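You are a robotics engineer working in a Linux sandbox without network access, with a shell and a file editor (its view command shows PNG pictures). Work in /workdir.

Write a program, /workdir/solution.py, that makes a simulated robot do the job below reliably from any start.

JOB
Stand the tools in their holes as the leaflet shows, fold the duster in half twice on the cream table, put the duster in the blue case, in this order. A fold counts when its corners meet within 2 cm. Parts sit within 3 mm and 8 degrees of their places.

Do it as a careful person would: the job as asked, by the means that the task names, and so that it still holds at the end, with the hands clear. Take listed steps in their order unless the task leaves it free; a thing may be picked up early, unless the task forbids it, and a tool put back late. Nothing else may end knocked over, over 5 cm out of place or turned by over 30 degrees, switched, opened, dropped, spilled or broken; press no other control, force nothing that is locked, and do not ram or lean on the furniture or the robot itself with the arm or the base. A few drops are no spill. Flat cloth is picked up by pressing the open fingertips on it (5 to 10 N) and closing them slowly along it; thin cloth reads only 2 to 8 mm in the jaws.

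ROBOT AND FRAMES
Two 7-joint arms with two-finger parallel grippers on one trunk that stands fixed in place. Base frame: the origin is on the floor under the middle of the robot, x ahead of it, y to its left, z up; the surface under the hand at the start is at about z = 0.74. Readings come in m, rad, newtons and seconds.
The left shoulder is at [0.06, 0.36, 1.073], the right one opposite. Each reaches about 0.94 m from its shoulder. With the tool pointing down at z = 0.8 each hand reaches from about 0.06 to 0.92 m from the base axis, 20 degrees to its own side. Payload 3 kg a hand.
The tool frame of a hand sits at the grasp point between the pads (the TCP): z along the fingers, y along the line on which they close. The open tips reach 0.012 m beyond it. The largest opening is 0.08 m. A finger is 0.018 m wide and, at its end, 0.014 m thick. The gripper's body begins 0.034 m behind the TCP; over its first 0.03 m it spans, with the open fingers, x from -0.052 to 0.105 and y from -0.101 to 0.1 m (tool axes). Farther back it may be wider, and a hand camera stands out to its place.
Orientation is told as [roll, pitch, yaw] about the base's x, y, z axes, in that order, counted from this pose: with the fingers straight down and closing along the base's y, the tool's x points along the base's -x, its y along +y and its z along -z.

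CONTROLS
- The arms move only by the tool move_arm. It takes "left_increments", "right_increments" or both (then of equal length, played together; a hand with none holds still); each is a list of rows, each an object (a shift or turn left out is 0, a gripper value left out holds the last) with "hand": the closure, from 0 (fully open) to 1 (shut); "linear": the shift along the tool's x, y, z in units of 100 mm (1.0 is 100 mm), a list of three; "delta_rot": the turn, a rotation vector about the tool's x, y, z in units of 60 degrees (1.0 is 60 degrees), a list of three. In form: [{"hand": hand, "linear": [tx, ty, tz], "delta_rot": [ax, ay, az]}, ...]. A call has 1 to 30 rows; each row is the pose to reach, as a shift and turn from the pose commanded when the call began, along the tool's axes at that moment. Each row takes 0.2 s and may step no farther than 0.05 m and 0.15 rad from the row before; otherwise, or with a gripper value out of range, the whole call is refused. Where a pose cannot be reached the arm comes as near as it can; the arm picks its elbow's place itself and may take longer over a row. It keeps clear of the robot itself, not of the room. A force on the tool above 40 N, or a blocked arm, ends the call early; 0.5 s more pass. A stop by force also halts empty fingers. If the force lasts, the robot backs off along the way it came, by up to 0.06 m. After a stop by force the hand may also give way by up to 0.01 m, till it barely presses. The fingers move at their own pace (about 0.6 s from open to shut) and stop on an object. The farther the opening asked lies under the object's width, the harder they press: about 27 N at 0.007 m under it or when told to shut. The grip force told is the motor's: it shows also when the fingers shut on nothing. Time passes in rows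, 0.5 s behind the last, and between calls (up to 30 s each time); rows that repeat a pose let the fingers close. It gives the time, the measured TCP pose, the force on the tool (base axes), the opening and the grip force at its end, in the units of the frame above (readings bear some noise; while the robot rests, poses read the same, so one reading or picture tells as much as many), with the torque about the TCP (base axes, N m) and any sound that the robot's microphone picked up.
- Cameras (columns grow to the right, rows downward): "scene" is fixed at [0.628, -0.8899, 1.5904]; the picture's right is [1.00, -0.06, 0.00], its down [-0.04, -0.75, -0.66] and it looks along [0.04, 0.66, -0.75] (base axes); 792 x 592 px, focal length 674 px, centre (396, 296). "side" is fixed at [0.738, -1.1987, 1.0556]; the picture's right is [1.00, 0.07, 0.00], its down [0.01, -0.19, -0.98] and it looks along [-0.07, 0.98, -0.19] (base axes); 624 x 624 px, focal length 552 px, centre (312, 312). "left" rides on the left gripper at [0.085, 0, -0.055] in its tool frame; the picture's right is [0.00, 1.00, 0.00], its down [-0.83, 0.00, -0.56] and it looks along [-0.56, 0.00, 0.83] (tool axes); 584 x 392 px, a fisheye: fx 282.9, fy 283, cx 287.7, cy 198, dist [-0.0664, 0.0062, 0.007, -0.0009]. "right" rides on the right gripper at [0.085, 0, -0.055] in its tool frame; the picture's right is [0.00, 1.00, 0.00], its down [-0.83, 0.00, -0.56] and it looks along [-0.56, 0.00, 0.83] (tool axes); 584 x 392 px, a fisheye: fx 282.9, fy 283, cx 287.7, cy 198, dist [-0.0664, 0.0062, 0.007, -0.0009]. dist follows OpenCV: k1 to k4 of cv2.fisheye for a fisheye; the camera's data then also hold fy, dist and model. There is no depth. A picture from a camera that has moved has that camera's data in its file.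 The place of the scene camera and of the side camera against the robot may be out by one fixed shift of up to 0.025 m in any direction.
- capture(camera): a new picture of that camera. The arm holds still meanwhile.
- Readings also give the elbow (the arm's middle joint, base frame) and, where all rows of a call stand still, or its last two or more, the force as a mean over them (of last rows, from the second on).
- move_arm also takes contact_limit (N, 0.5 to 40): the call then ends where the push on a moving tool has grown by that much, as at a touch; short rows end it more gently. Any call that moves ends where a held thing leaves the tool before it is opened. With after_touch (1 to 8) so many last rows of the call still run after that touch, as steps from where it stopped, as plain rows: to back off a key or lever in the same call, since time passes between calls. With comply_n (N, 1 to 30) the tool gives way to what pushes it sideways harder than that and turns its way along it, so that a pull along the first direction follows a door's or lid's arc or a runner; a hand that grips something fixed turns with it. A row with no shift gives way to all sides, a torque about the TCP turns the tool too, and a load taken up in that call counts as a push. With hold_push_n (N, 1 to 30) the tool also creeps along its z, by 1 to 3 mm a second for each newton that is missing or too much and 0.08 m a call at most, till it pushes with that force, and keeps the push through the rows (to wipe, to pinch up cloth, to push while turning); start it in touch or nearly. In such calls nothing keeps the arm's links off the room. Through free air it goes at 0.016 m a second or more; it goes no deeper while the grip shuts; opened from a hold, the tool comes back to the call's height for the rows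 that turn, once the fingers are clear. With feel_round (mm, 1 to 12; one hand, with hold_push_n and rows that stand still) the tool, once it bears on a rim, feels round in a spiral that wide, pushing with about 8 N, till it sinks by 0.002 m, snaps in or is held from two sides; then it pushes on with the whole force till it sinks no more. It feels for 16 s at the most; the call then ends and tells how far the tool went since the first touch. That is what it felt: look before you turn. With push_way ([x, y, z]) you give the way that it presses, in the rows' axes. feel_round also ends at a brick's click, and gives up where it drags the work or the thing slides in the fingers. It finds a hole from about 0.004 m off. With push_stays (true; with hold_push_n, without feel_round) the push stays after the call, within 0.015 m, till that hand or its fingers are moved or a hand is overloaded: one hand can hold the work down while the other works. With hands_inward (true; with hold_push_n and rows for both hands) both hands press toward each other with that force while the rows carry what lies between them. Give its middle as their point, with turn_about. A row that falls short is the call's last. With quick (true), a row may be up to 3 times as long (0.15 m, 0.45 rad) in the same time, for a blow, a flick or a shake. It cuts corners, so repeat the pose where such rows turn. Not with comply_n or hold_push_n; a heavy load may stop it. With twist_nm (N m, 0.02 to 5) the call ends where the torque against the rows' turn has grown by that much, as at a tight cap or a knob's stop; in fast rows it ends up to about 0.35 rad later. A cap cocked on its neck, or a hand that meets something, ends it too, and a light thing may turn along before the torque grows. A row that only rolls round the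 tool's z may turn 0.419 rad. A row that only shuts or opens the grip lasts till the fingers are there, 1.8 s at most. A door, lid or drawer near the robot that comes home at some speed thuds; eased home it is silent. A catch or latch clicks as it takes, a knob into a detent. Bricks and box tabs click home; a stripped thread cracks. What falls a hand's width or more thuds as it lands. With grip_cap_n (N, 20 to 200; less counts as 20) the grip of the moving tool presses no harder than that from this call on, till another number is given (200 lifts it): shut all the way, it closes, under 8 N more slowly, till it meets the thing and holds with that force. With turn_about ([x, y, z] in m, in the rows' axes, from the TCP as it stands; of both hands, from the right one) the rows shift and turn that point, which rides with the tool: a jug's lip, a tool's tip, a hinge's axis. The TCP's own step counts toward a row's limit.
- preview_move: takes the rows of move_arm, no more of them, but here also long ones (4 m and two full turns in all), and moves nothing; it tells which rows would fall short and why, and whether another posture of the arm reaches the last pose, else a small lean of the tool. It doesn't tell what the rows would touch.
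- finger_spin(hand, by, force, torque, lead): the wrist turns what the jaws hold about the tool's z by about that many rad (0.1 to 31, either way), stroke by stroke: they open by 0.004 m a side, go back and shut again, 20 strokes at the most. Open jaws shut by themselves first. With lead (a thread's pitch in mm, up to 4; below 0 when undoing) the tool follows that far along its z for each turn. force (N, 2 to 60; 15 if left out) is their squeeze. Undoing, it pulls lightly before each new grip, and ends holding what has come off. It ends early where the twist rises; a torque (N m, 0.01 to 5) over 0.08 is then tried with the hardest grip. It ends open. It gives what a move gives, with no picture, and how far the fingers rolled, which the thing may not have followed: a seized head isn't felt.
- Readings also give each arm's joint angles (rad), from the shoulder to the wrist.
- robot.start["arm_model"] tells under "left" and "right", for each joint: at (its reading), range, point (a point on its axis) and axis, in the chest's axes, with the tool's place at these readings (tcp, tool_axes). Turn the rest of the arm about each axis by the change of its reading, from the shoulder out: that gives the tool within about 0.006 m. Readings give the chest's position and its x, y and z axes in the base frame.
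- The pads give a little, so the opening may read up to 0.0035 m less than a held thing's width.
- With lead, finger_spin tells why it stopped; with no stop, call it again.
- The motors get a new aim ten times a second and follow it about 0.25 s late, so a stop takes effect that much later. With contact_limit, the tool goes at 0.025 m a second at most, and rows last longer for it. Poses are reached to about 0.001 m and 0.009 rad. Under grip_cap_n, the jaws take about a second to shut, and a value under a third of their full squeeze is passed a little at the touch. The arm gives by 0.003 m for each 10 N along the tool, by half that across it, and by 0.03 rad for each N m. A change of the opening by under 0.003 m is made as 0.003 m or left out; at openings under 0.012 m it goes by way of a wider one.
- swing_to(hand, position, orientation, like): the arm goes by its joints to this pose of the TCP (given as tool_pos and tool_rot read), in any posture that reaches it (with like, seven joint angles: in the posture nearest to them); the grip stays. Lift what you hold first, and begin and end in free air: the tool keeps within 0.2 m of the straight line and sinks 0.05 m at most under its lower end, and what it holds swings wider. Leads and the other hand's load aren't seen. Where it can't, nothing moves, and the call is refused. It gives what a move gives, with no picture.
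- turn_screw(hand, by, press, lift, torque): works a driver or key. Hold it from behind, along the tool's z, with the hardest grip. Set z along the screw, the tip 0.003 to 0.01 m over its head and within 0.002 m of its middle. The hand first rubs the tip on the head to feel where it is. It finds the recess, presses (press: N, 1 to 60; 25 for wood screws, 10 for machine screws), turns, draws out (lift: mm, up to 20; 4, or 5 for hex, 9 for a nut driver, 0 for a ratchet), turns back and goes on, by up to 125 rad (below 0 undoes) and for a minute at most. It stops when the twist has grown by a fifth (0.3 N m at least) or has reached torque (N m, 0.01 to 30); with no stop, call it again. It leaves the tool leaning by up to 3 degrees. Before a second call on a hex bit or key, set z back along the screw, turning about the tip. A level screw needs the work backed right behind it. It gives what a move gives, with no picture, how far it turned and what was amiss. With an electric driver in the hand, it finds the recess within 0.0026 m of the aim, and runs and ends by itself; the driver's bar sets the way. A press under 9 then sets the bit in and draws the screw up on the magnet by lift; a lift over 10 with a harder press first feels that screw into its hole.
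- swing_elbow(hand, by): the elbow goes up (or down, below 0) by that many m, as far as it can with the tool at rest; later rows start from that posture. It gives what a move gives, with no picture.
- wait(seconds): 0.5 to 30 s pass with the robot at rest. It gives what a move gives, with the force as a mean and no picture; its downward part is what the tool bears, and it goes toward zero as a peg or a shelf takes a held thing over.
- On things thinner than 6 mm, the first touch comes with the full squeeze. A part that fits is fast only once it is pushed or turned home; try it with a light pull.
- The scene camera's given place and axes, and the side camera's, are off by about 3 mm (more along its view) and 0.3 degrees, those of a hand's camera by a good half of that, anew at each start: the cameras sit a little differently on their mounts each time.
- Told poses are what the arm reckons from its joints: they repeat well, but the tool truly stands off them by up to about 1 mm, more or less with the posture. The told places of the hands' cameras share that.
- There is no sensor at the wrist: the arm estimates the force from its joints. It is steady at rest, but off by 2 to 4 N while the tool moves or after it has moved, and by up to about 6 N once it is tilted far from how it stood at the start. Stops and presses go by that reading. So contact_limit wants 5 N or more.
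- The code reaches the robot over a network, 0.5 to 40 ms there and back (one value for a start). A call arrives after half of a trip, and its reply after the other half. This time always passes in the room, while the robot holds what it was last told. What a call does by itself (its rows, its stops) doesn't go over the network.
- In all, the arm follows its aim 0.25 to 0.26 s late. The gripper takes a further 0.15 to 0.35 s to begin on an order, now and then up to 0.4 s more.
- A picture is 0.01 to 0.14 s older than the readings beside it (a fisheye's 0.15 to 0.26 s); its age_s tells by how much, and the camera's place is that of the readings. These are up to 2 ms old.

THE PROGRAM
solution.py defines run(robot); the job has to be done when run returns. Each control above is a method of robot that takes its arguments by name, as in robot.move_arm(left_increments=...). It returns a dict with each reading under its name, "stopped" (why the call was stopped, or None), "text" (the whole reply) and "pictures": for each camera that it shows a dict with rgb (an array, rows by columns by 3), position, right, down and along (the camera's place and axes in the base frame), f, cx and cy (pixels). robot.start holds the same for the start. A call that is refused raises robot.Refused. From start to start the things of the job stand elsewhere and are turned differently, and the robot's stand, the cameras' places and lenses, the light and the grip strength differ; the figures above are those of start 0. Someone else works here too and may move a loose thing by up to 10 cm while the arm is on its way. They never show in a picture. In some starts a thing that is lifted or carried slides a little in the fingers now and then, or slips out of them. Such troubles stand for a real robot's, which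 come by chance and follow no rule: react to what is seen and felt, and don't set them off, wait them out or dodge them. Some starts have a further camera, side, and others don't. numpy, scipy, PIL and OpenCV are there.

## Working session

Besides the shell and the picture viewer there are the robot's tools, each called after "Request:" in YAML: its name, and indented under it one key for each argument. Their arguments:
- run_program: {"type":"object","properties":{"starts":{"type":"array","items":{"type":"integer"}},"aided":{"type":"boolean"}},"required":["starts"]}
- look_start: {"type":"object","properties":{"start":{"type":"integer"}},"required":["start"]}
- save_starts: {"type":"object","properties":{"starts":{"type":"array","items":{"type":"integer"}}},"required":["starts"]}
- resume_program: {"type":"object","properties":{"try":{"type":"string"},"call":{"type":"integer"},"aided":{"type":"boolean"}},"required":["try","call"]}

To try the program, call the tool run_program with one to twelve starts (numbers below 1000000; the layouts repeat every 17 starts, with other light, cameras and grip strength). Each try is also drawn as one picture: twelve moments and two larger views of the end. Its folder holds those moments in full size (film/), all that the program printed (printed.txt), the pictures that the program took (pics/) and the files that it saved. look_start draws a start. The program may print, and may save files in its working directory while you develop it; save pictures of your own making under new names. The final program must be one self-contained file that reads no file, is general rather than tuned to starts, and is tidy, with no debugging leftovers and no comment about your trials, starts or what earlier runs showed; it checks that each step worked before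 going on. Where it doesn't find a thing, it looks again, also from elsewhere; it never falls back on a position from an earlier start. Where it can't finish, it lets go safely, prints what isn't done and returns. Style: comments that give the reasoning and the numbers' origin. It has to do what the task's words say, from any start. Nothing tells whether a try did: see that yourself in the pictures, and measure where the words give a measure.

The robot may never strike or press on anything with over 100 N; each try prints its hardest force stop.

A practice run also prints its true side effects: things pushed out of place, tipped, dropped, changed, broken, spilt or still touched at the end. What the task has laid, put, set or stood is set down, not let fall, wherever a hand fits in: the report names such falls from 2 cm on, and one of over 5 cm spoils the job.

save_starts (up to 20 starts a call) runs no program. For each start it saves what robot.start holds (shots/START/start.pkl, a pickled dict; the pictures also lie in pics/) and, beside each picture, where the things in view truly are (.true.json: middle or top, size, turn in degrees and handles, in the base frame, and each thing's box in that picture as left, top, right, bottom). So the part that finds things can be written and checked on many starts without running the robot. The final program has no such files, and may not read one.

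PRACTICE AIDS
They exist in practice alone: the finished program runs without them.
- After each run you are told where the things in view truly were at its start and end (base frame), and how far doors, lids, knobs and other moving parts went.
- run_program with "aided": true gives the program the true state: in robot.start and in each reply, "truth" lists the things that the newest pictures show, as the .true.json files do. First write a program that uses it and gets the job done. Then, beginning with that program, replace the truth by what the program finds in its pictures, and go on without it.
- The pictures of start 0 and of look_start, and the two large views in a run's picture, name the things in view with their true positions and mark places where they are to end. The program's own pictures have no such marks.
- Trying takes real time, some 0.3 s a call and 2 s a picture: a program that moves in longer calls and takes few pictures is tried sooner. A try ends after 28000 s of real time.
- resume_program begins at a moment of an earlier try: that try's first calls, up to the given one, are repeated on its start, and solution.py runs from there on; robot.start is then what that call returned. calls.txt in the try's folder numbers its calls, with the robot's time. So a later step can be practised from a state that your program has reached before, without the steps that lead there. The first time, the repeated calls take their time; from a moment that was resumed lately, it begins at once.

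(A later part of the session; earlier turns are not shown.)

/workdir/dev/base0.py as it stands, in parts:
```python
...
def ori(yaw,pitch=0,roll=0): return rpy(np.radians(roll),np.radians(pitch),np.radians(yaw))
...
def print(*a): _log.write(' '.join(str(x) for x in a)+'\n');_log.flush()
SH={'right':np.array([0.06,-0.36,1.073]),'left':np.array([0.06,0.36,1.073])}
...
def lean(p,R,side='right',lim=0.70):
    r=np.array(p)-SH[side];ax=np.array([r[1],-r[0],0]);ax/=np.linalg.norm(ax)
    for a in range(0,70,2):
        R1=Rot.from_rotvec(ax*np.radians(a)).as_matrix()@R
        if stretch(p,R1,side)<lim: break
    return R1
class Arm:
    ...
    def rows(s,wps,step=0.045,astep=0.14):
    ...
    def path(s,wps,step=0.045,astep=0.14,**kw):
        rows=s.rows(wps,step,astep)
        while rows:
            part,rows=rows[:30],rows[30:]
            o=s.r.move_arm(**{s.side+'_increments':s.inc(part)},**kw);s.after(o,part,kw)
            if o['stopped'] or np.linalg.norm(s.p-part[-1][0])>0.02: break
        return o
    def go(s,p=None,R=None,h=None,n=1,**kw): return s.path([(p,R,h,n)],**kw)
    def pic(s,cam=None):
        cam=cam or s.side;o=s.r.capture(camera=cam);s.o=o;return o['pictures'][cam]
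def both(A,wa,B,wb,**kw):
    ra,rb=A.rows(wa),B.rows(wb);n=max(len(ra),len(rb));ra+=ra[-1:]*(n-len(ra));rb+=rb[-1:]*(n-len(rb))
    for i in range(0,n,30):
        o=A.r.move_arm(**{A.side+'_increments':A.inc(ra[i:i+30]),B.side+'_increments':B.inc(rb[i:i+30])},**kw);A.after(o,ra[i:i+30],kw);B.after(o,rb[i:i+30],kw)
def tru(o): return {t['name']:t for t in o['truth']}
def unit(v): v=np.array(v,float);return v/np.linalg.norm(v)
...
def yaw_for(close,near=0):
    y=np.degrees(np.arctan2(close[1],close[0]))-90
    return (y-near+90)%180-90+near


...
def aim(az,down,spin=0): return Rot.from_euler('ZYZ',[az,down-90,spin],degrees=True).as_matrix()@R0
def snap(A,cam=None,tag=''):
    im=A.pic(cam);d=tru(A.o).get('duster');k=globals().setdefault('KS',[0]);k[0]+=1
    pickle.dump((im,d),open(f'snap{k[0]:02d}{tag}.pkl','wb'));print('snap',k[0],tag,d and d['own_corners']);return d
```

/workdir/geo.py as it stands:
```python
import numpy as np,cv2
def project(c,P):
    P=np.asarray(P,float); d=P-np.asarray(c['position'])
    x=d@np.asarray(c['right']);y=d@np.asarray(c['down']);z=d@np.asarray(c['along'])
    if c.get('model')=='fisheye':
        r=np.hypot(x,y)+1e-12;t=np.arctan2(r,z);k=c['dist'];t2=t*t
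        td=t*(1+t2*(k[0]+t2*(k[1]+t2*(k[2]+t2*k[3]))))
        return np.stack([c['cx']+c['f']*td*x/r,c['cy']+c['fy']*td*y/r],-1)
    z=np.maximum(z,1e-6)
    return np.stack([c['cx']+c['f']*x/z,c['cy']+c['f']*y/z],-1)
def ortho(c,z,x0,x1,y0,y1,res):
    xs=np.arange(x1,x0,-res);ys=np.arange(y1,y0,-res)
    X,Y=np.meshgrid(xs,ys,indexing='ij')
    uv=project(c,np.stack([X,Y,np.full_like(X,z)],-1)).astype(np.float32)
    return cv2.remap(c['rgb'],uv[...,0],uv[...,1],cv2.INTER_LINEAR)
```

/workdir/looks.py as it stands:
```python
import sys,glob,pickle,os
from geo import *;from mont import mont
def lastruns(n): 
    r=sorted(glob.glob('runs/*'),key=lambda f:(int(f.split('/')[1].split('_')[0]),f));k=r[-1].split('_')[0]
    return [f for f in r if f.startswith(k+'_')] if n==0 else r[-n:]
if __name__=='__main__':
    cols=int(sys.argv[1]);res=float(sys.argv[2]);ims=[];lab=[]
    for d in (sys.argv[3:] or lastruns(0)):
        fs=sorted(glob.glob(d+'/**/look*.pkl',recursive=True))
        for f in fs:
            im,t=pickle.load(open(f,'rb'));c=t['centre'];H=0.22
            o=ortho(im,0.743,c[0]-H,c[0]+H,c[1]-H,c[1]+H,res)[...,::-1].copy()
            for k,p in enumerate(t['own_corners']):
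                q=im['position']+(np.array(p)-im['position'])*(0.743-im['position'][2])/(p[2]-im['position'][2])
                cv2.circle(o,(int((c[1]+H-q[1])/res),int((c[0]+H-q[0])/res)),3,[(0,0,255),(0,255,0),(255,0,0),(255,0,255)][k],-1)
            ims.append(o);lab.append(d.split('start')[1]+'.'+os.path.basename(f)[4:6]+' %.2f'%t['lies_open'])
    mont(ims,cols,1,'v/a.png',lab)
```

```bash
cd /workdir
cat > dev/base1.py <<'E'
U=np.array([1,-1,0])/2**.5;V=np.array([1,1,0])/2**.5;Z=np.array([0,0,1.])
def frame(robot):
    global O
    T=tru(robot.start if 'truth' in robot.start and 'cream table' in tru(robot.start) else robot.capture(camera='scene'))
    O=np.r_[T['cream table']['top'][:2],0]-.645*U-.314*V;return T
def W(u,v,z): return O+u*U+v*V+z*Z
def uv(p): return np.round([(np.r_[p[:2],0]-O)@U,(np.r_[p[:2],0]-O)@V]+list(p[2:]),3)
def project(c,P):
    P=np.asarray(P,float); d=P-np.asarray(c['position'])
    x=d@np.asarray(c['right']);y=d@np.asarray(c['down']);z=d@np.asarray(c['along'])
    if c.get('model')=='fisheye':
        r=np.hypot(x,y)+1e-12;t=np.arctan2(r,z);k=c['dist'];t2=t*t
        td=t*(1+t2*(k[0]+t2*(k[1]+t2*(k[2]+t2*k[3]))))
        return np.stack([c['cx']+c['f']*td*x/r,c['cy']+c['fy']*td*y/r],-1)
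    z=np.maximum(z,1e-6)
    return np.stack([c['cx']+c['f']*x/z,c['cy']+c['f']*y/z],-1)
def yellow(rgb):
    f=rgb.astype(float);return (np.minimum(f[...,0],f[...,1])-f[...,2])/(f[...,0]+f[...,1]+10)>0.22
def bisect(im,c,r=0.035):
    g=np.stack(np.meshgrid(np.arange(-r,r,.001),np.arange(-r,r,.001)),-1).reshape(-1,2);g=g[np.linalg.norm(g,axis=1)<r]
    q=np.round(project(im,np.c_[g+c[:2],np.full(len(g),c[2])])).astype(int);m=yellow(im['rgb'][q[:,1].clip(0,391),q[:,0].clip(0,583)])
    return unit(g[m].mean(0)),m.mean()*360
def rot2(v,a): a=np.radians(a);return np.array([v[0]*np.cos(a)-v[1]*np.sin(a),v[0]*np.sin(a)+v[1]*np.cos(a)])
def pinch2(A,xy,close,op=0.05,push=7,R=None,step=0.004,end=0.012,near=0,top=0.80):
    h=1-op/0.08
    if R is None: R=ori(yaw_for(close,near))
    A.path([(P(xy,top),R,h),(P(xy,0.772),None,h,2),(P(xy,0.764),None,h,2)])
    A.go(P(xy,0.745),contact_limit=6);z=A.p[2];w0=A.w
    n=int(np.ceil((op-end)/step));way=(A.cR.T@[0,0,-1.]).tolist()
    A.path([(None,None,h,2)]+[(None,None,1-x/0.08) for x in np.linspace(op,end,n+1)[1:]]+[(None,None,1,3)],hold_push_n=push,push_way=way)
    if A.last['stopped']: A.path([(None,None,1,3)],hold_push_n=push,push_way=way)
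    return z,w0,A.w
E
cat > dev/e2.py <<'E'
def run(robot):
    T=frame(robot)
    A=Arm(robot,'right')
    def heap():
        m=np.array(tru(robot.capture(camera='scene'))['duster']['centre'][:2])
        A.path([(P(m,0.86),ori(0),0.2),(P(m,0.79),None),(P(m,0.762),None,None,3),(None,None,1,2)]);print('heap',A.w)
    heap()
    rng=np.random.default_rng(int(abs(T['duster']['centre'][0])*1e4))
    vs=list(rng.permutation(4))+list(rng.permutation(4))
    for k in vs[:6]:
        A.path([(P(A.cp,0.9),None),(W(0.46,0.02,1.18),ori(10))]);robot.wait(seconds=1)
        A.path([(W(0.46,0.02,1.13),None),(W(0.45,0.36,0.80),lean(W(0.45,0.36,0.80),ori(10)))],step=0.025);A.go(h=0,n=2)
        A.path([(A.cp+0.06*Z,None),(W(0.42,0.1,0.95),ori(0,10))]);im=A.pic();d=tru(A.o)['duster']
        C=np.array(d['own_corners']);i=np.argmin(C@V);c=C[i];b,ang=bisect(im,c)
        pickle.dump((im,d),open(f'look{int(A.last["time"]):03d}.pkl','wb'))
        if k==0: xy,cl,op=c[:2]+0.010*b,b,0.05
        if k==1: xy,cl,op=c[:2]+0.020*b,rot2(b,90),0.06
        if k==2: xy,cl,op=c[:2]+0.008*rot2(b,45)+0.012*rot2(b,-45),rot2(b,45),0.05
        if k==3: xy,cl,op=c[:2]+0.025*b,b,0.08
        r=pinch2(A,xy,cl,op)
        A.go(P(A.cp,0.85),n=4);d=snap(A);c2=np.array(d['own_corners'][i])
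        print('RES',k,'c',uv(c),'ang',int(ang),r,'w',A.w,'corner in tool mm',np.round(A.R.T@(c2-A.p)*1000))
        if A.w<0.0005 and c2[2]<0.8: heap()
E
cat dev/base0.py dev/base1.py dev/e2.py > solution.py
```

```text
(no output)
```

Request:
run_program:
  starts: [3,4,8,13,16,15]
  aided: true

```text
start 3: the program ran to its end; ended at 176 s after 68 calls; force stops 0; side effects: wiper is still touched; picture: runs/011_start3/film.png
truly, at the start (base frame, m): blue case middle [0.455, -0.21, 0.753], turned 31.0 degrees; oiler middle [0.58, -0.033, 0.778], turned -86.0 degrees; drill chuck middle [0.467, 0.01, 0.766], turned -67.0 degrees; brass arbor middle [0.588, 0.136, 0.767], turned -123.0 degrees; chip brush middle [0.497, -0.022, 0.787], turned -45.0 degrees; marking crayon middle [0.591, -0.117, 0.781], turned -45.0 degrees; tommy bar middle [0.546, -0.071, 0.778], turned -45.0 degrees; duster middle [0.61, -0.317, 0.759], its own corners [[0.64, -0.204, 0.744], [0.671, -0.294, 0.741], [0.599, -0.395, 0.741], [0.489, -0.349, 0.741]], 29% lying open; cream table top [0.887, -0.435, 0.74], turned -45.0 degrees; blue case inside top [0.467, -0.23, 0.744], turned 31.0 degrees; tool block middle [0.555, -0.081, 0.749], turned -45.0 degrees
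truly, at the end (base frame, m): blue case middle [0.455, -0.21, 0.753], turned 31.0 degrees; oiler middle [0.58, -0.033, 0.778], turned -86.0 degrees; drill chuck middle [0.467, 0.01, 0.766], turned -67.0 degrees; brass arbor middle [0.588, 0.136, 0.767], turned -123.0 degrees; chip brush middle [0.497, -0.022, 0.787], turned -45.0 degrees; marking crayon middle [0.591, -0.117, 0.781], turned -45.0 degrees; tommy bar middle [0.546, -0.071, 0.778], turned -45.0 degrees; duster middle [0.701, -0.35, 0.771], its own corners [[0.843, -0.285, 0.741], [0.702, -0.387, 0.742], [0.563, -0.458, 0.854], [0.692, -0.441, 0.741]], 25% lying open; cream table top [0.887, -0.435, 0.74], turned -45.0 degrees; blue case inside top [0.467, -0.23, 0.744], turned 31.0 degrees; blue work t-shirt middle [0.898, -0.534, 0.784], its own corners (two of the hem, then the upper outer ends) [[0.838, -0.605, 0.743], [0.893, -0.514, 0.742], [0.928, -0.678, 0.752], [0.808, -0.54, 0.741]], the middle of its top edge [0.997, -0.479, 0.745], 12% lying open; tool block middle [0.555, -0.081, 0.749], turned -45.0 degrees; leaflet middle [0.934, -0.207, 0.873], turned -51.0 degrees

start 4: the program ran to its end; ended at 168 s after 74 calls; force stops 3, the hardest at 40 N; side effects: wiper is still touched; picture: runs/011_start4/film.png
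truly, at the start (base frame, m): blue case middle [0.447, -0.242, 0.753], turned -46.0 degrees; oiler middle [0.524, -0.049, 0.784], turned -44.0 degrees; drill chuck middle [0.635, -0.088, 0.766], turned 68.0 degrees; brass arbor middle [0.616, -0.138, 0.773], turned -44.0 degrees; chip brush middle [0.499, -0.025, 0.787], turned -44.0 degrees; marking crayon middle [0.595, -0.117, 0.781], turned -44.0 degrees; tommy bar middle [0.548, -0.073, 0.778], turned -44.0 degrees; duster middle [0.62, -0.355, 0.755], its own corners [[0.659, -0.246, 0.741], [0.687, -0.33, 0.741], [0.621, -0.457, 0.741], [0.51, -0.356, 0.741]], 33% lying open; cream table top [0.923, -0.47, 0.74], turned -45.0 degrees; blue case inside top [0.43, -0.258, 0.744], turned -46.0 degrees; tool block middle [0.558, -0.082, 0.749], turned -44.0 degrees; leaflet middle [0.941, -0.218, 0.873], turned -50.0 degrees
truly, at the end (base frame, m): blue case middle [0.447, -0.242, 0.753], turned -46.0 degrees; oiler middle [0.524, -0.049, 0.784], turned -44.0 degrees; drill chuck middle [0.635, -0.088, 0.766], turned 68.0 degrees; brass arbor middle [0.616, -0.138, 0.773], turned -44.0 degrees; chip brush middle [0.499, -0.025, 0.787], turned -44.0 degrees; marking crayon middle [0.595, -0.117, 0.781], turned -44.0 degrees; tommy bar middle [0.548, -0.073, 0.778], turned -44.0 degrees; duster middle [0.665, -0.449, 0.747], its own corners [[0.558, -0.6, 0.719], [0.648, -0.455, 0.741], [0.826, -0.325, 0.742], [0.709, -0.525, 0.741]], 41% lying open; cream table top [0.923, -0.47, 0.74], turned -45.0 degrees; blue case inside top [0.43, -0.258, 0.744], turned -46.0 degrees; blue work t-shirt middle [0.933, -0.569, 0.784], its own corners (two of the hem, then the upper outer ends) [[0.873, -0.64, 0.743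], [0.928, -0.549, 0.742], [0.964, -0.714, 0.752], [0.843, -0.575, 0.741]], the middle of its top edge [1.032, -0.515, 0.745], 12% lying open; tool block middle [0.558, -0.082, 0.749], turned -44.0 degrees; leaflet middle [0.941, -0.218, 0.873], turned -50.0 degrees

start 8: the program ran to its end; ended at 178 s after 70 calls; force stops 0; side effects: wiper is still touched; picture: runs/011_start8/film.png
truly, at the start (base frame, m): blue case middle [0.442, -0.234, 0.753], turned 143.0 degrees; oiler middle [0.424, -0.027, 0.778], turned 161.0 degrees; drill chuck middle [0.5, -0.062, 0.766], turned 56.0 degrees; brass arbor middle [0.599, -0.105, 0.767], turned -112.0 degrees; chip brush middle [0.522, 0.025, 0.787], turned -45.0 degrees; marking crayon middle [0.617, -0.069, 0.781], turned -45.0 degrees; tommy bar middle [0.572, -0.024, 0.778], turned -45.0 degrees; duster middle [0.624, -0.335, 0.756], its own corners [[0.644, -0.23, 0.749], [0.683, -0.308, 0.741], [0.647, -0.399, 0.741], [0.51, -0.345, 0.749]], 32% lying open; cream table top [0.887, -0.435, 0.74], turned -45.0 degrees; blue case inside top [0.456, -0.216, 0.744], turned 143.0 degrees; tool block middle [0.581, -0.033, 0.749], turned -45.0 degrees; leaflet middle [0.915, -0.163, 0.873], turned -44.0 degrees
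truly, at the end (base frame, m): blue case middle [0.442, -0.234, 0.753], turned 143.0 degrees; oiler middle [0.424, -0.027, 0.778], turned 161.0 degrees; drill chuck middle [0.5, -0.062, 0.766], turned 56.0 degrees; brass arbor middle [0.599, -0.105, 0.767], turned -112.0 degrees; chip brush middle [0.522, 0.025, 0.787], turned -45.0 degrees; marking crayon middle [0.617, -0.069, 0.781], turned -45.0 degrees; tommy bar middle [0.572, -0.024, 0.778], turned -45.0 degrees; duster middle [0.704, -0.354, 0.798], its own corners [[0.74, -0.347, 0.777], [0.714, -0.398, 0.874], [0.627, -0.386, 0.761], [0.694, -0.379, 0.843]], 15% lying open; cream table top [0.887, -0.435, 0.74], turned -45.0 degrees; blue case inside top [0.456, -0.216, 0.744], turned 143.0 degrees; blue work t-shirt middle [0.898, -0.534, 0.784], its own corners (two of the hem, then the upper outer ends) [[0.838, -0.605, 0.743], [0.893, -0.514, 0.742], [0.928, -0.678, 0.752], [0.808, -0.54, 0.741]], the middle of its top edge [0.997, -0.479, 0.745], 12% lying open; leaflet middle [0.915, -0.163, 0.873], turned -44.0 degrees; tool block middle [0.581, -0.033, 0.749], turned -45.0 degrees

start 13: the program ran to its end; ended at 170 s after 68 calls; force stops 0; side effects: wiper is still touched; picture: runs/011_start13/film.png
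truly, at the start (base frame, m): blue case middle [0.422, -0.237, 0.753], turned -139.0 degrees; oiler middle [0.452, 0.031, 0.778], turned 130.0 degrees; drill chuck middle [0.501, -0.078, 0.766], turned -36.0 degrees; brass arbor middle [0.464, -0.056, 0.767], turned -145.0 degrees; chip brush middle [0.519, 0.008, 0.787], turned -43.0 degrees; marking crayon middle [0.617, -0.083, 0.781], turned -43.0 degrees; tommy bar middle [0.57, -0.039, 0.778], turned -43.0 degrees; duster middle [0.614, -0.311, 0.757], its own corners [[0.618, -0.195, 0.741], [0.674, -0.277, 0.742], [0.608, -0.371, 0.741], [0.523, -0.328, 0.741]], 28% lying open; cream table top [0.887, -0.435, 0.74], turned -45.0 degrees; blue case inside top [0.406, -0.22, 0.744], turned -139.0 degrees; tool block middle [0.579, -0.048, 0.749], turned -43.0 degrees
truly, at the end (base frame, m): blue case middle [0.422, -0.237, 0.753], turned -139.0 degrees; oiler middle [0.452, 0.031, 0.778], turned 130.0 degrees; drill chuck middle [0.501, -0.078, 0.766], turned -36.0 degrees; brass arbor middle [0.464, -0.056, 0.767], turned -145.0 degrees; chip brush middle [0.519, 0.008, 0.787], turned -43.0 degrees; marking crayon middle [0.617, -0.083, 0.781], turned -43.0 degrees; tommy bar middle [0.57, -0.039, 0.778], turned -43.0 degrees; duster middle [0.707, -0.34, 0.769], its own corners [[0.65, -0.376, 0.801], [0.619, -0.42, 0.842], [0.646, -0.391, 0.794], [0.759, -0.24, 0.749]], 35% lying open; cream table top [0.887, -0.435, 0.74], turned -45.0 degrees; blue case inside top [0.406, -0.22, 0.744], turned -139.0 degrees; blue work t-shirt middle [0.898, -0.534, 0.784], its own corners (two of the hem, then the upper outer ends) [[0.838, -0.605, 0.743], [0.893, -0.514, 0.742], [0.928, -0.678, 0.752], [0.808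, -0.54, 0.741]], the middle of its top edge [0.997, -0.479, 0.745], 12% lying open; tool block middle [0.579, -0.048, 0.749], turned -43.0 degrees; leaflet middle [0.886, -0.203, 0.873], turned -46.0 degrees

start 16: the program ran to its end; ended at 167 s after 69 calls; force stops 2, the hardest at 40 N; side effects: wiper is still touched; picture: runs/011_start16/film.png
truly, at the start (base frame, m): blue case middle [0.452, -0.213, 0.753], turned -136.0 degrees; oiler middle [0.617, -0.06, 0.778], turned 157.0 degrees; drill chuck middle [0.554, -0.005, 0.766], turned -126.0 degrees; brass arbor middle [0.557, 0.134, 0.767], turned 111.0 degrees; chip brush middle [0.47, -0.021, 0.787], turned -46.0 degrees; marking crayon middle [0.562, -0.117, 0.781], turned -46.0 degrees; tommy bar middle [0.518, -0.071, 0.778], turned -46.0 degrees; duster middle [0.647, -0.306, 0.756], its own corners [[0.671, -0.192, 0.741], [0.708, -0.275, 0.741], [0.66, -0.394, 0.741], [0.539, -0.304, 0.741]], 34% lying open; cream table top [0.887, -0.435, 0.74], turned -45.0 degrees; blue case inside top [0.436, -0.197, 0.744], turned -136.0 degrees; tool block middle [0.527, -0.08, 0.749], turned -46.0 degrees
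truly, at the end (base frame, m): blue case middle [0.452, -0.213, 0.753], turned -136.0 degrees; oiler middle [0.617, -0.06, 0.778], turned 157.0 degrees; drill chuck middle [0.554, -0.005, 0.766], turned -126.0 degrees; brass arbor middle [0.557, 0.134, 0.767], turned 111.0 degrees; chip brush middle [0.47, -0.021, 0.787], turned -46.0 degrees; marking crayon middle [0.562, -0.117, 0.781], turned -46.0 degrees; tommy bar middle [0.518, -0.071, 0.778], turned -46.0 degrees; duster middle [0.673, -0.406, 0.763], its own corners [[0.791, -0.254, 0.76], [0.717, -0.46, 0.741], [0.586, -0.551, 0.835], [0.647, -0.379, 0.743]], 41% lying open; cream table top [0.887, -0.435, 0.74], turned -45.0 degrees; blue case inside top [0.436, -0.197, 0.744], turned -136.0 degrees; tool block middle [0.527, -0.08, 0.749], turned -46.0 degrees; blue work t-shirt middle [0.898, -0.534, 0.784], its own corners (two of the hem, then the upper outer ends) [[0.838, -0.605, 0.743], [0.893, -0.514, 0.742], [0.928, -0.678, 0.752], [0.808, -0.54, 0.741]], the middle of its top edge [0.997, -0.479, 0.745], 12% lying open

start 15: the program ran to its end; ended at 172 s after 70 calls; force stops 0; side effects: wiper is still touched; picture: runs/011_start15/film.png
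truly, at the start (base frame, m): blue case middle [0.442, -0.19, 0.753], turned 47.0 degrees; oiler middle [0.52, -0.06, 0.778], turned 115.0 degrees; drill chuck middle [0.478, -0.011, 0.766], turned 33.0 degrees; brass arbor middle [0.568, -0.104, 0.767], turned -39.0 degrees; chip brush middle [0.521, 0.024, 0.787], turned -45.0 degrees; marking crayon middle [0.615, -0.071, 0.781], turned -45.0 degrees; tommy bar middle [0.57, -0.025, 0.778], turned -45.0 degrees; duster middle [0.631, -0.319, 0.758], its own corners [[0.645, -0.204, 0.744], [0.694, -0.287, 0.741], [0.608, -0.371, 0.741], [0.58, -0.264, 0.75]], 28% lying open; cream table top [0.923, -0.4, 0.74], turned -45.0 degrees; blue case inside top [0.459, -0.206, 0.744], turned 47.0 degrees; tool block middle [0.579, -0.035, 0.749], turned -45.0 degrees
truly, at the end (base frame, m): blue case middle [0.442, -0.19, 0.753], turned 47.0 degrees; oiler middle [0.52, -0.06, 0.778], turned 115.0 degrees; drill chuck middle [0.478, -0.011, 0.766], turned 33.0 degrees; brass arbor middle [0.568, -0.104, 0.767], turned -39.0 degrees; chip brush middle [0.521, 0.024, 0.787], turned -45.0 degrees; marking crayon middle [0.615, -0.071, 0.781], turned -45.0 degrees; tommy bar middle [0.57, -0.025, 0.778], turned -45.0 degrees; duster middle [0.713, -0.332, 0.763], its own corners [[0.81, -0.226, 0.774], [0.734, -0.448, 0.75], [0.58, -0.4, 0.844], [0.689, -0.357, 0.788]], 33% lying open; cream table top [0.923, -0.4, 0.74], turned -45.0 degrees; blue case inside top [0.459, -0.206, 0.744], turned 47.0 degrees; tool block middle [0.579, -0.035, 0.749], turned -45.0 degrees; blue work t-shirt middle [0.933, -0.498, 0.784], its own corners (two of the hem, then the upper outer ends) [[0.873, -0.569, 0.743], [0.928, -0.479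, 0.742], [0.964, -0.643, 0.752], [0.843, -0.504, 0.741]], the middle of its top edge [1.032, -0.444, 0.745], 12% lying open; leaflet middle [0.914, -0.173, 0.873], turned -48.0 degrees
```

```bash
cd /workdir; grep -h RES runs/011*/log.txt | sort; grep -v -e RES -e snap runs/011*/log.txt | cut -c1-220 | head -30
```

```text
RES 0 c [ 0.482 -0.022  0.725] ang 155 (np.float64(0.7548), 0.05, 0.0) w 0.0 corner in tool mm [  2. -26. 128.]
RES 0 c [0.373 0.078 0.747] ang 87 (np.float64(0.7551), 0.0499, 0.0044) w 0.0042 corner in tool mm [13. 19. 18.]
RES 0 c [0.392 0.079 0.742] ang 82 (np.float64(0.7546), 0.0497, 0.0033) w 0.0029 corner in tool mm [-2.  0. -2.]
RES 0 c [0.434 0.262 0.741] ang 105 (np.float64(0.7551), 0.0499, 0.0031) w 0.0021 corner in tool mm [-12.  -1.  10.]
RES 0 c [0.451 0.144 0.741] ang 342 (np.float64(0.7576), 0.05, 0.0041) w 0.0038 corner in tool mm [ 6. -1. 69.]
RES 0 c [0.463 0.068 0.743] ang 70 (np.float64(0.7541), 0.05, 0.0) w 0.0 corner in tool mm [ -0. -10.  74.]
RES 0 c [0.485 0.051 0.751] ang 94 (np.float64(0.7625), 0.0496, 0.0027) w 0.0022 corner in tool mm [ 9. -1. -1.]
RES 0 c [0.512 0.011 0.741] ang 83 (np.float64(0.7538), 0.0499, 0.0022) w 0.0022 corner in tool mm [-3.  1. 10.]
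RES 0 c [0.536 0.076 0.745] ang 60 (np.float64(0.7561), 0.0499, 0.0028) w 0.0025 corner in tool mm [ 20. -13.  18.]
RES 1 c [0.38  0.101 0.741] ang 111 (np.float64(0.7534), 0.0598, 0.0032) w 0.003 corner in tool mm [ 15.   0. -11.]
RES 1 c [0.388 0.222 0.741] ang 59 (np.float64(0.7525), 0.0601, 0.0026) w 0.0026 corner in tool mm [ 16. -13.   5.]
RES 1 c [0.394 0.036 0.75 ] ang 114 (np.float64(0.7539), 0.0601, 0.0023) w 0.0023 corner in tool mm [22. -4. 15.]
RES 1 c [0.412 0.247 0.742] ang 98 (np.float64(0.7554), 0.0597, 0.0046) w 0.0043 corner in tool mm [ -0.   1. -11.]
RES 1 c [0.417 0.093 0.741] ang 85 (np.float64(0.7553), 0.0595, 0.0034) w 0.0031 corner in tool mm [ 11. -12.  18.]
RES 1 c [0.42  0.231 0.742] ang 93 (np.float64(0.753), 0.0598, 0.0036) w 0.0036 corner in tool mm [ -8.  -1. -10.]
RES 1 c [0.432 0.069 0.759] ang 96 (np.float64(0.7543), 0.0601, 0.004) w 0.004 corner in tool mm [19.  1. -6.]
RES 1 c [0.449 0.134 0.741] ang 116 (np.float64(0.7536), 0.0601, 0.0031) w 0.0031 corner in tool mm [20.  5.  6.]
RES 2 c [0.368 0.209 0.75 ] ang 38 (np.float64(0.7555), 0.0502, 0.0019) w 0.0019 corner in tool mm [-8. -0.  2.]
RES 2 c [0.404 0.063 0.749] ang 110 (np.float64(0.7577), 0.05, 0.0036) w 0.0022 corner in tool mm [ 7. -0.  2.]
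RES 2 c [0.42  0.134 0.741] ang 105 (np.float64(0.7551), 0.0499, 0.0046) w 0.0046 corner in tool mm [10. -1.  9.]
RES 2 c [0.43  0.235 0.741] ang 140 (np.float64(0.7582), 0.05, 0.0043) w 0.0043 corner in tool mm [ 3. -9. 60.]
RES 2 c [0.437 0.03  0.757] ang 63 (np.float64(0.755), 0.05, 0.0041) w 0.0032 corner in tool mm [17. -1. -8.]
RES 2 c [0.439 0.24  0.741] ang 108 (np.float64(0.7584), 0.05, 0.0) w 0.0 corner in tool mm [  7. -22. 106.]
RES 2 c [0.456 0.019 0.741] ang 128 (np.float64(0.7561), 0.0496, 0.004) w 0.0025 corner in tool mm [10. -6. 14.]
RES 2 c [0.461 0.065 0.741] ang 93 (np.float64(0.7541), 0.0499, 0.0021) w 0.0021 corner in tool mm [ 5.  1. -9.]
RES 2 c [0.48  0.207 0.741] ang 134 (np.float64(0.754), 0.05, 0.0022) w 0.002 corner in tool mm [10.  0.  3.]
RES 2 c [0.513 0.072 0.744] ang 41 (np.float64(0.7541), 0.0499, 0.0037) w 0.0037 corner in tool mm [ 5. -0.  5.]
RES 3 c [0.383 0.089 0.744] ang 90 (np.float64(0.7546), 0.0799, 0.0037) w 0.0033 corner in tool mm [-5. -1.  8.]
RES 3 c [0.409 0.218 0.741] ang 60 (np.float64(0.7555), 0.08, 0.0047) w 0.0047 corner in tool mm [-0. -1. 12.]
RES 3 c [0.414 0.035 0.741] ang 105 (np.float64(0.7541), 0.0801, 0.0022) w 0.0022 corner in tool mm [-11.  -1.   9.]
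RES 3 c [0.417 0.078 0.741] ang 189 (np.float64(0.7534), 0.0801, 0.0034) w 0.0034 corner in tool mm [18.  0. 14.]
RES 3 c [0.436 0.1   0.75 ] ang 117 (np.float64(0.7575), 0.0799, 0.0032) w 0.003 corner in tool mm [ 4. -1. 11.]
RES 3 c [0.439 0.058 0.751] ang 74 (np.float64(0.7556), 0.08, 0.0034) w 0.0032 corner in tool mm [ 1. -0.  5.]
RES 3 c [0.439 0.089 0.77 ] ang 134 (np.float64(0.7555), 0.0801, 0.0048) w 0.0037 corner in tool mm [  1.  -1. -15.]
RES 3 c [0.465 0.157 0.741] ang 80 (np.float64(0.7539), 0.08, 0.0032) w 0.0032 corner in tool mm [ 3. -1.  2.]
RES 3 c [0.479 0.193 0.743] ang 130 (np.float64(0.7577), 0.0799, 0.0067) w 0.0065 corner in tool mm [-4. -2.  3.]
runs/011_start13/log.txt:heap 0.0044
runs/011_start15/log.txt:heap 0.004
runs/011_start15/log.txt:[84.5] right n=4 p=[ 0.6218 -0.4352  0.8227] err=[ -1.9  -1.3 -27.3] aerr=0.18 w=0.0 F=[-2.6 -2.3 -0.6] stop=stopped in row 4 (right hand): the held thing left the tool; the commanded pose is now
runs/011_start15/log.txt:heap 0.0024
runs/011_start16/log.txt:heap 0.0062
runs/011_start16/log.txt:[30.1] right n=17 p=[ 0.6603 -0.3143  0.7526] err=[ 0.9 -0.3  0.1] aerr=0.20 w=0.0361 F=[-2.6 -0.2  1.8] stop=stopped in row 8 (right hand): the force on the tool passed its limit at 40 N (the re
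runs/011_start16/log.txt:[32.2] right n=3 p=[ 0.6607 -0.314   0.7524] err=[ 0.4  0.3 -0.2] aerr=0.11 w=0.0026 F=[-2.3  2.   3.6] stop=stopped in row 1 (right hand): the force on the tool passed its limit at 40 N (the rea
runs/011_start3/log.txt:heap 0.0056
runs/011_start4/log.txt:heap 0.0032
runs/011_start4/log.txt:heap 0.0048
runs/011_start4/log.txt:[54.7] right n=17 p=[ 0.7116 -0.3528  0.7524] err=[-1.   0.6 -0.6] aerr=0.31 w=0.0303 F=[ 0.  -0.9  1.3] stop=stopped in row 9 (right hand): the force on the tool passed its limit at 40 N (the rea
runs/011_start4/log.txt:[55.8] right n=3 p=[ 0.712  -0.3522  0.7526] err=[0.4 0.6 0.2] aerr=0.26 w=0.0036 F=[-0.7  0.8  1.6] stop=stopped in row 1 (right hand): the force on the tool passed its limit at 40 N (the reading
runs/011_start4/log.txt:[135.9] right n=15 p=[ 0.6599 -0.3608  0.7524] err=[-0.3  0.4 -3.1] aerr=0.26 w=0.0313 F=[ 0.  -0.3  1.2] stop=stopped in row 7 (right hand): the force on the tool passed its limit at 40 N (the re
runs/011_start4/log.txt:heap 0.002
runs/011_start8/log.txt:heap 0.0035
runs/011_start8/log.txt:[31.8] right n=17 p=[ 0.6903 -0.3036  0.7549] err=[ 2.4 -1.2 -0.5] aerr=0.76 w=0.0313 F=[0.3 0.8 0.9] stop=stopped in row 9 (right hand): the held thing left the tool; the commanded pose is now th
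runs/011_start8/log.txt:[170.8] right n=22 p=[ 0.6911 -0.3759  0.758 ] err=[0.9 2.1 0.3] aerr=0.47 w=0.0224 F=[0.7 2.  0.9] stop=stopped in row 16 (right hand): the held thing left the tool; the commanded pose is now th
```

```bash
cd /workdir; python3 looks.py 9 0.0022 runs/011_start3 runs/011_start8 runs/011_start13 && python3 -c "
import cv2;print(cv2.imread('v/a.png').shape)"
```

```text
(400, 1800, 3)
```

View /workdir/v/a.png

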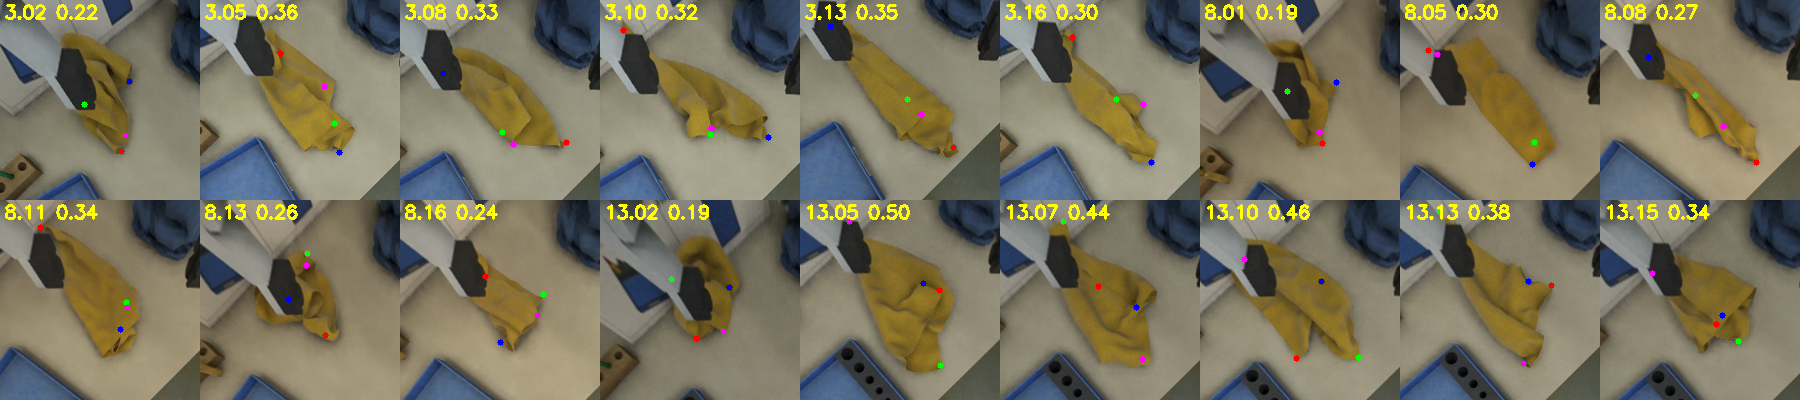

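```bash
cd /workdir
cat >> dev/base1.py <<'E'
def lf(p,R,side): return lean(p,R,side,0.705)
def top(A,c,z=1.0,az=None,down=100):
    """hand camera looks straight-ish down at c"""
    r=np.array(c[:2])-SH[A.side][:2]
    if az is None: az=np.degrees(np.arctan2(r[1],r[0]))
    R=aim(az,down);cam=P(c,z+0.05)-0.05*np.array([np.cos(np.radians(az)),np.sin(np.radians(az)),0]);p=cam-R@[0.085,0,-0.055]
    A.path([(P(A.cp,max(A.cp[2],0.85)),None),(p,R,0.0)]);im=A.pic();d=tru(A.o)['duster']
    pickle.dump((im,d),open(f'look{int(A.last["time"]):03d}.pkl','wb'));print('look',int(A.last['time']),[uv(c).tolist() for c in d['own_corners']],d['lies_open'])
    return im,d
def cloth_pts(im,c,r=0.3,z=0.745,res=.002):
    g=np.stack(np.meshgrid(np.arange(-r,r,res),np.arange(-r,r,res)),-1).reshape(-1,2)+c[:2]
    q=np.round(project(im,np.c_[g,np.full(len(g),z)])).astype(int);ok=(q[:,0]>=0)&(q[:,0]<584)&(q[:,1]>=0)&(q[:,1]<392)
    m=cv2.morphologyEx(yellow2(im['rgb']).astype(np.uint8),cv2.MORPH_OPEN,np.ones((3,3)));n,lab,st,_=cv2.connectedComponentsWithStats(m);m=lab==1+np.argmax(st[1:,4])
    return g[ok&m[q[:,1].clip(0,391),q[:,0].clip(0,583)]]
def yellow2(rgb):
    f=rgb.astype(float);return ((np.minimum(f[...,0],f[...,1])-f[...,2])/(f[...,0]+f[...,1]+10)>0.2)&(f[...,1]>0.68*f[...,0])&(f[...,0]>f[...,1])
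def handover(robot,A,L,T):
    m=np.array(T['duster']['centre'][:2]);H=np.array([0.55,-0.14])
    A.path([(P(m,0.86),ori(0),0.2),(P(m,0.79),None),(P(m,0.762),None,None,3),(None,None,1,2)]);print('heap',A.w)
    L.path([(P([0.55,0.15],1.05),aim(-60,70)),(P(H+[0.03,0.25],1.05),aim(-100,0),0)])
    A.path([(P(m,1.15),None),(P(H,1.33),aim(60,60))]);robot.wait(seconds=2)
    L.pic();d=tru(L.o)['duster'];C=np.array(d['own_corners']);i=np.argmin(C[:,2]);g=C[i]+[0,0,0.017]
    z=aim(-100,0)[:,2]
    L.path([(g-0.1*z,None),(g+0.003*z,None,None,4),(None,None,1,2)]);print('L',L.w,L.q)
    A.go(h=0,n=2);A.path([(P(H+[-0.02,-0.15],1.3),None),(W(0.35,0.05,1.1),aim(-45,90))])
    L.path([(W(0.0,0.25,1.28),aim(-90,20)),(W(0.0,0.25,1.26),aim(-45,50))])
    return i
def slide(A,T):
    c=np.array(T['blue case']['centre']);s=unit(np.r_[(c-T['blue case inside']['top'])[:2],0]);t=np.cross(Z,s)
    ext=0.12*abs(s@U)+0.096*abs(t@U);du=0.35+ext-uv(c)[0]
    cands=[(c-s*0.1175+t*k*0.06,s) for k in(-1,0,1)]+[(c+k*t*0.0935-s*0.06,t) for k in(-1,1)]
    dist=lambda p:np.linalg.norm((p-SH['right'])[:2])
    g,cl=min(cands,key=lambda a:max(0.3-dist(a[0]),dist(a[0]+du*U)-0.75))
    R=ori(yaw_for(cl,0));A.path([(P(g,0.9),R,0.7),(P(g,0.79),None),(P(g,0.762),None,None,3),(None,None,1,2)]);print('wall',A.w)
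    A.go(P(g,0.7625)+du*U,step=0.02);print('slid',A.F);A.path([(None,None,0.7,2),(P(A.cp,0.88),None)])
    return g,R,du
def taut(A,L,d0):
    """both stand d0 apart along U; pull till the cloth resists"""
    o=A.go(A.cp+0.14*unit(A.cp-L.cp),contact_limit=5,step=0.01);d=np.linalg.norm(A.p-L.p);print('taut',round(d0,3),round(d,3),A.F,L.F,str(o['stopped'])[:40],A.w,L.w)
    A.go(A.cp-0.008*unit(A.cp-L.cp));return d-0.008
def two(A,L,u0,v,z,d,RA,RL,step=0.045,**kw):
    pa,pl=W(u0+d,v,z),W(u0,v,z);n=int(np.ceil(max(np.linalg.norm(pa-A.cp),np.linalg.norm(pl-L.cp))/step))
    n=max(n,len(A.rows([(pa,RA)])),len(L.rows([(pl,RL)])));both(A,[(pa,RA,None,n)],L,[(pl,RL,None,n)],**kw)
E
cat > dev/e3.py <<'E'
def run(robot):
    T=frame(robot)
    A=Arm(robot,'right');L=Arm(robot,'left')
    i=handover(robot,A,L,T)
    slide(A,T);A.go(W(0.4,-0.05,1.0),aim(0,90))
    L.go(W(0.27,0.14,1.17),aim(-45,42));robot.wait(seconds=1)
    L.path([(W(0.27,0.14,1.11),None),(W(-0.1,0.14,0.82),aim(-45,80))],step=0.025)
    im,d=top(A,W(0.2,0.1,0),1.0,az=45)
    a=L.p[:2];g=cloth_pts(im,W(0.1,0.14,0));r=np.linalg.norm(g-a,axis=1);g=g[(r>0.19)&(r<0.25)]
    ang=np.arctan2((g-a)@V[:2],(g-a)@U[:2]);p=g[np.argmin(ang)];n=rot2(unit(p-a),90)
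    print('P',uv(p),pinch2(A,p+0.004*n,n,0.06,near=-45))
    d0=np.linalg.norm(A.p-L.p)-0.02;RA=aim(-45,90);RL=aim(-45,80)
    two(A,L,0.02,0.27,1.15,d0,RA,RL);d=taut(A,L,d0);snap(A,'scene')
    two(A,L,0.02,0.27,1.02,d,RA,RL);two(A,L,0.02,-0.01,0.775,d,RA,RL,step=0.025)
    A.path([(None,None,0,2),(P(A.cp,0.86),None)])
    L.go(L.cp-0.0*U)
    im,d=top(A,W(0.25,0.13,0),1.05,az=100)
E
cat dev/base0.py dev/base1.py dev/e3.py > solution.py
```

```text
(no output)
```

Request:
run_program:
  starts: [0,3,5,12]
  aided: true

```text
start 0: the program ran to its end; ended at 86 s after 31 calls; force stops 0; side effects: wiper is still touched; picture: runs/012_start0/film.png
truly, at the start (base frame, m): blue case middle [0.539, -0.242, 0.753], turned 122.0 degrees; oiler middle [0.638, 0.034, 0.778], turned -115.0 degrees; drill chuck middle [0.712, -0.083, 0.766], turned 164.0 degrees; brass arbor middle [0.765, -0.104, 0.767], turned 131.0 degrees; chip brush middle [0.583, -0.033, 0.787], turned -45.0 degrees; marking crayon middle [0.677, -0.127, 0.781], turned -45.0 degrees; tommy bar middle [0.631, -0.081, 0.778], turned -45.0 degrees; duster middle [0.742, -0.396, 0.761], its own corners [[0.752, -0.294, 0.741], [0.797, -0.377, 0.741], [0.753, -0.467, 0.789], [0.679, -0.347, 0.75]], 22% lying open; cream table top [0.993, -0.47, 0.74], turned -45.0 degrees; blue case inside top [0.558, -0.23, 0.744], turned 122.0 degrees; tool block middle [0.641, -0.091, 0.749], turned -45.0 degrees
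truly, at the end (base frame, m): blue case middle [0.754, -0.459, 0.753], turned 122.0 degrees; oiler middle [0.638, 0.034, 0.778], turned -115.0 degrees; drill chuck middle [0.712, -0.083, 0.766], turned 164.0 degrees; brass arbor middle [0.765, -0.104, 0.767], turned 131.0 degrees; chip brush middle [0.583, -0.033, 0.787], turned -45.0 degrees; marking crayon middle [0.677, -0.127, 0.781], turned -45.0 degrees; tommy bar middle [0.631, -0.081, 0.778], turned -45.0 degrees; duster middle [0.481, -0.349, 0.752], its own corners [[0.311, -0.244, 0.776], [0.561, -0.282, 0.744], [0.539, -0.367, 0.749], [0.569, -0.282, 0.753]], 34% lying open; cream table top [0.993, -0.47, 0.74], turned -45.0 degrees; blue case inside top [0.774, -0.447, 0.744], turned 122.0 degrees; tool block middle [0.641, -0.091, 0.749], turned -45.0 degrees

start 3: the program ran to its end; ended at 89 s after 31 calls; force stops 0; side effects: wiper is still touched; picture: runs/012_start3/film.png
truly, at the start (base frame, m): blue case middle [0.455, -0.21, 0.753], turned 31.0 degrees; oiler middle [0.58, -0.033, 0.778], turned -86.0 degrees; drill chuck middle [0.467, 0.01, 0.766], turned -67.0 degrees; brass arbor middle [0.588, 0.136, 0.767], turned -123.0 degrees; chip brush middle [0.497, -0.022, 0.787], turned -45.0 degrees; marking crayon middle [0.591, -0.117, 0.781], turned -45.0 degrees; tommy bar middle [0.546, -0.071, 0.778], turned -45.0 degrees; duster middle [0.61, -0.317, 0.759], its own corners [[0.64, -0.204, 0.744], [0.671, -0.294, 0.741], [0.599, -0.395, 0.741], [0.489, -0.349, 0.741]], 29% lying open; cream table top [0.887, -0.435, 0.74], turned -45.0 degrees; blue case inside top [0.467, -0.23, 0.744], turned 31.0 degrees; tool block middle [0.555, -0.081, 0.749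], turned -45.0 degrees
truly, at the end (base frame, m): blue case middle [0.673, -0.427, 0.753], turned 31.0 degrees; oiler middle [0.58, -0.033, 0.778], turned -86.0 degrees; drill chuck middle [0.467, 0.01, 0.766], turned -67.0 degrees; brass arbor middle [0.588, 0.136, 0.767], turned -123.0 degrees; chip brush middle [0.497, -0.022, 0.787], turned -45.0 degrees; marking crayon middle [0.591, -0.117, 0.781], turned -45.0 degrees; tommy bar middle [0.546, -0.071, 0.778], turned -45.0 degrees; duster middle [0.37, -0.29, 0.751], its own corners [[0.212, -0.223, 0.749], [0.423, -0.277, 0.742], [0.472, -0.352, 0.741], [0.468, -0.151, 0.742]], 54% lying open; cream table top [0.887, -0.435, 0.74], turned -45.0 degrees; blue case inside top [0.685, -0.446, 0.744], turned 31.0 degrees; tool block middle [0.555, -0.081, 0.749], turned -45.0 degrees

start 5: the program ran to its end; ended at 90 s after 31 calls; force stops 0; side effects: wiper is still touched; picture: runs/012_start5/film.png
truly, at the start (base frame, m): blue case middle [0.493, -0.043, 0.753], turned -39.0 degrees; oiler middle [0.631, 0.256, 0.778], turned -125.0 degrees; drill chuck middle [0.619, 0.073, 0.772], turned -45.0 degrees; brass arbor middle [0.7, 0.069, 0.767], turned -169.0 degrees; chip brush middle [0.547, 0.144, 0.787], turned -45.0 degrees; marking crayon middle [0.641, 0.05, 0.781], turned -45.0 degrees; tommy bar middle [0.596, 0.095, 0.778], turned -45.0 degrees; duster middle [0.705, -0.142, 0.759], its own corners [[0.704, -0.045, 0.741], [0.761, -0.122, 0.741], [0.708, -0.202, 0.741], [0.665, -0.069, 0.754]], 22% lying open; cream table top [0.958, -0.293, 0.74], turned -45.0 degrees; blue case inside top [0.479, -0.061, 0.744], turned -39.0 degrees; tool block middle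 [0.605, 0.086, 0.749], turned -45.0 degrees
truly, at the end (base frame, m): blue case middle [0.722, -0.268, 0.753], turned -37.0 degrees; oiler middle [0.631, 0.256, 0.778], turned -125.0 degrees; drill chuck middle [0.619, 0.073, 0.772], turned -45.0 degrees; brass arbor middle [0.7, 0.069, 0.767], turned -169.0 degrees; chip brush middle [0.547, 0.144, 0.787], turned -45.0 degrees; marking crayon middle [0.641, 0.05, 0.781], turned -45.0 degrees; tommy bar middle [0.596, 0.095, 0.778], turned -45.0 degrees; duster middle [0.453, -0.167, 0.751], its own corners [[0.276, -0.07, 0.774], [0.525, -0.132, 0.75], [0.553, -0.156, 0.743], [0.508, -0.057, 0.752]], 41% lying open; cream table top [0.958, -0.293, 0.74], turned -45.0 degrees; blue case inside top [0.708, -0.286, 0.744], turned -37.0 degrees; tool block middle [0.605, 0.086, 0.749], turned -45.0 degrees

start 12: the program ran to its end; ended at 84 s after 31 calls; force stops 0; side effects: wiper is still touched; picture: runs/012_start12/film.png
truly, at the start (base frame, m): blue case middle [0.524, -0.264, 0.753], turned 28.0 degrees; oiler middle [0.615, 0.007, 0.778], turned 110.0 degrees; drill chuck middle [0.655, 0.162, 0.766], turned -138.0 degrees; brass arbor middle [0.537, -0.043, 0.767], turned 15.0 degrees; chip brush middle [0.547, 0.003, 0.787], turned -45.0 degrees; marking crayon middle [0.641, -0.091, 0.781], turned -45.0 degrees; tommy bar middle [0.596, -0.046, 0.778], turned -45.0 degrees; duster middle [0.703, -0.373, 0.757], its own corners [[0.716, -0.259, 0.741], [0.762, -0.343, 0.741], [0.719, -0.459, 0.744], [0.599, -0.395, 0.777]], 27% lying open; cream table top [0.958, -0.435, 0.74], turned -45.0 degrees; blue case inside top [0.534, -0.284, 0.744], turned 28.0 degrees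; tool block middle [0.605, -0.055, 0.749], turned -45.0 degrees
truly, at the end (base frame, m): blue case middle [0.72, -0.46, 0.753], turned 27.0 degrees; oiler middle [0.615, 0.007, 0.778], turned 110.0 degrees; drill chuck middle [0.655, 0.162, 0.766], turned -138.0 degrees; brass arbor middle [0.537, -0.043, 0.767], turned 15.0 degrees; chip brush middle [0.547, 0.003, 0.787], turned -45.0 degrees; marking crayon middle [0.641, -0.091, 0.781], turned -45.0 degrees; tommy bar middle [0.596, -0.046, 0.778], turned -45.0 degrees; duster middle [0.452, -0.26, 0.751], its own corners [[0.277, -0.21, 0.775], [0.492, -0.382, 0.749], [0.599, -0.328, 0.742], [0.472, -0.086, 0.742]], 59% lying open; cream table top [0.958, -0.435, 0.74], turned -45.0 degrees; blue case inside top [0.731, -0.481, 0.744], turned 27.0 degrees; tool block middle [0.605, -0.055, 0.749], turned -45.0 degrees
```

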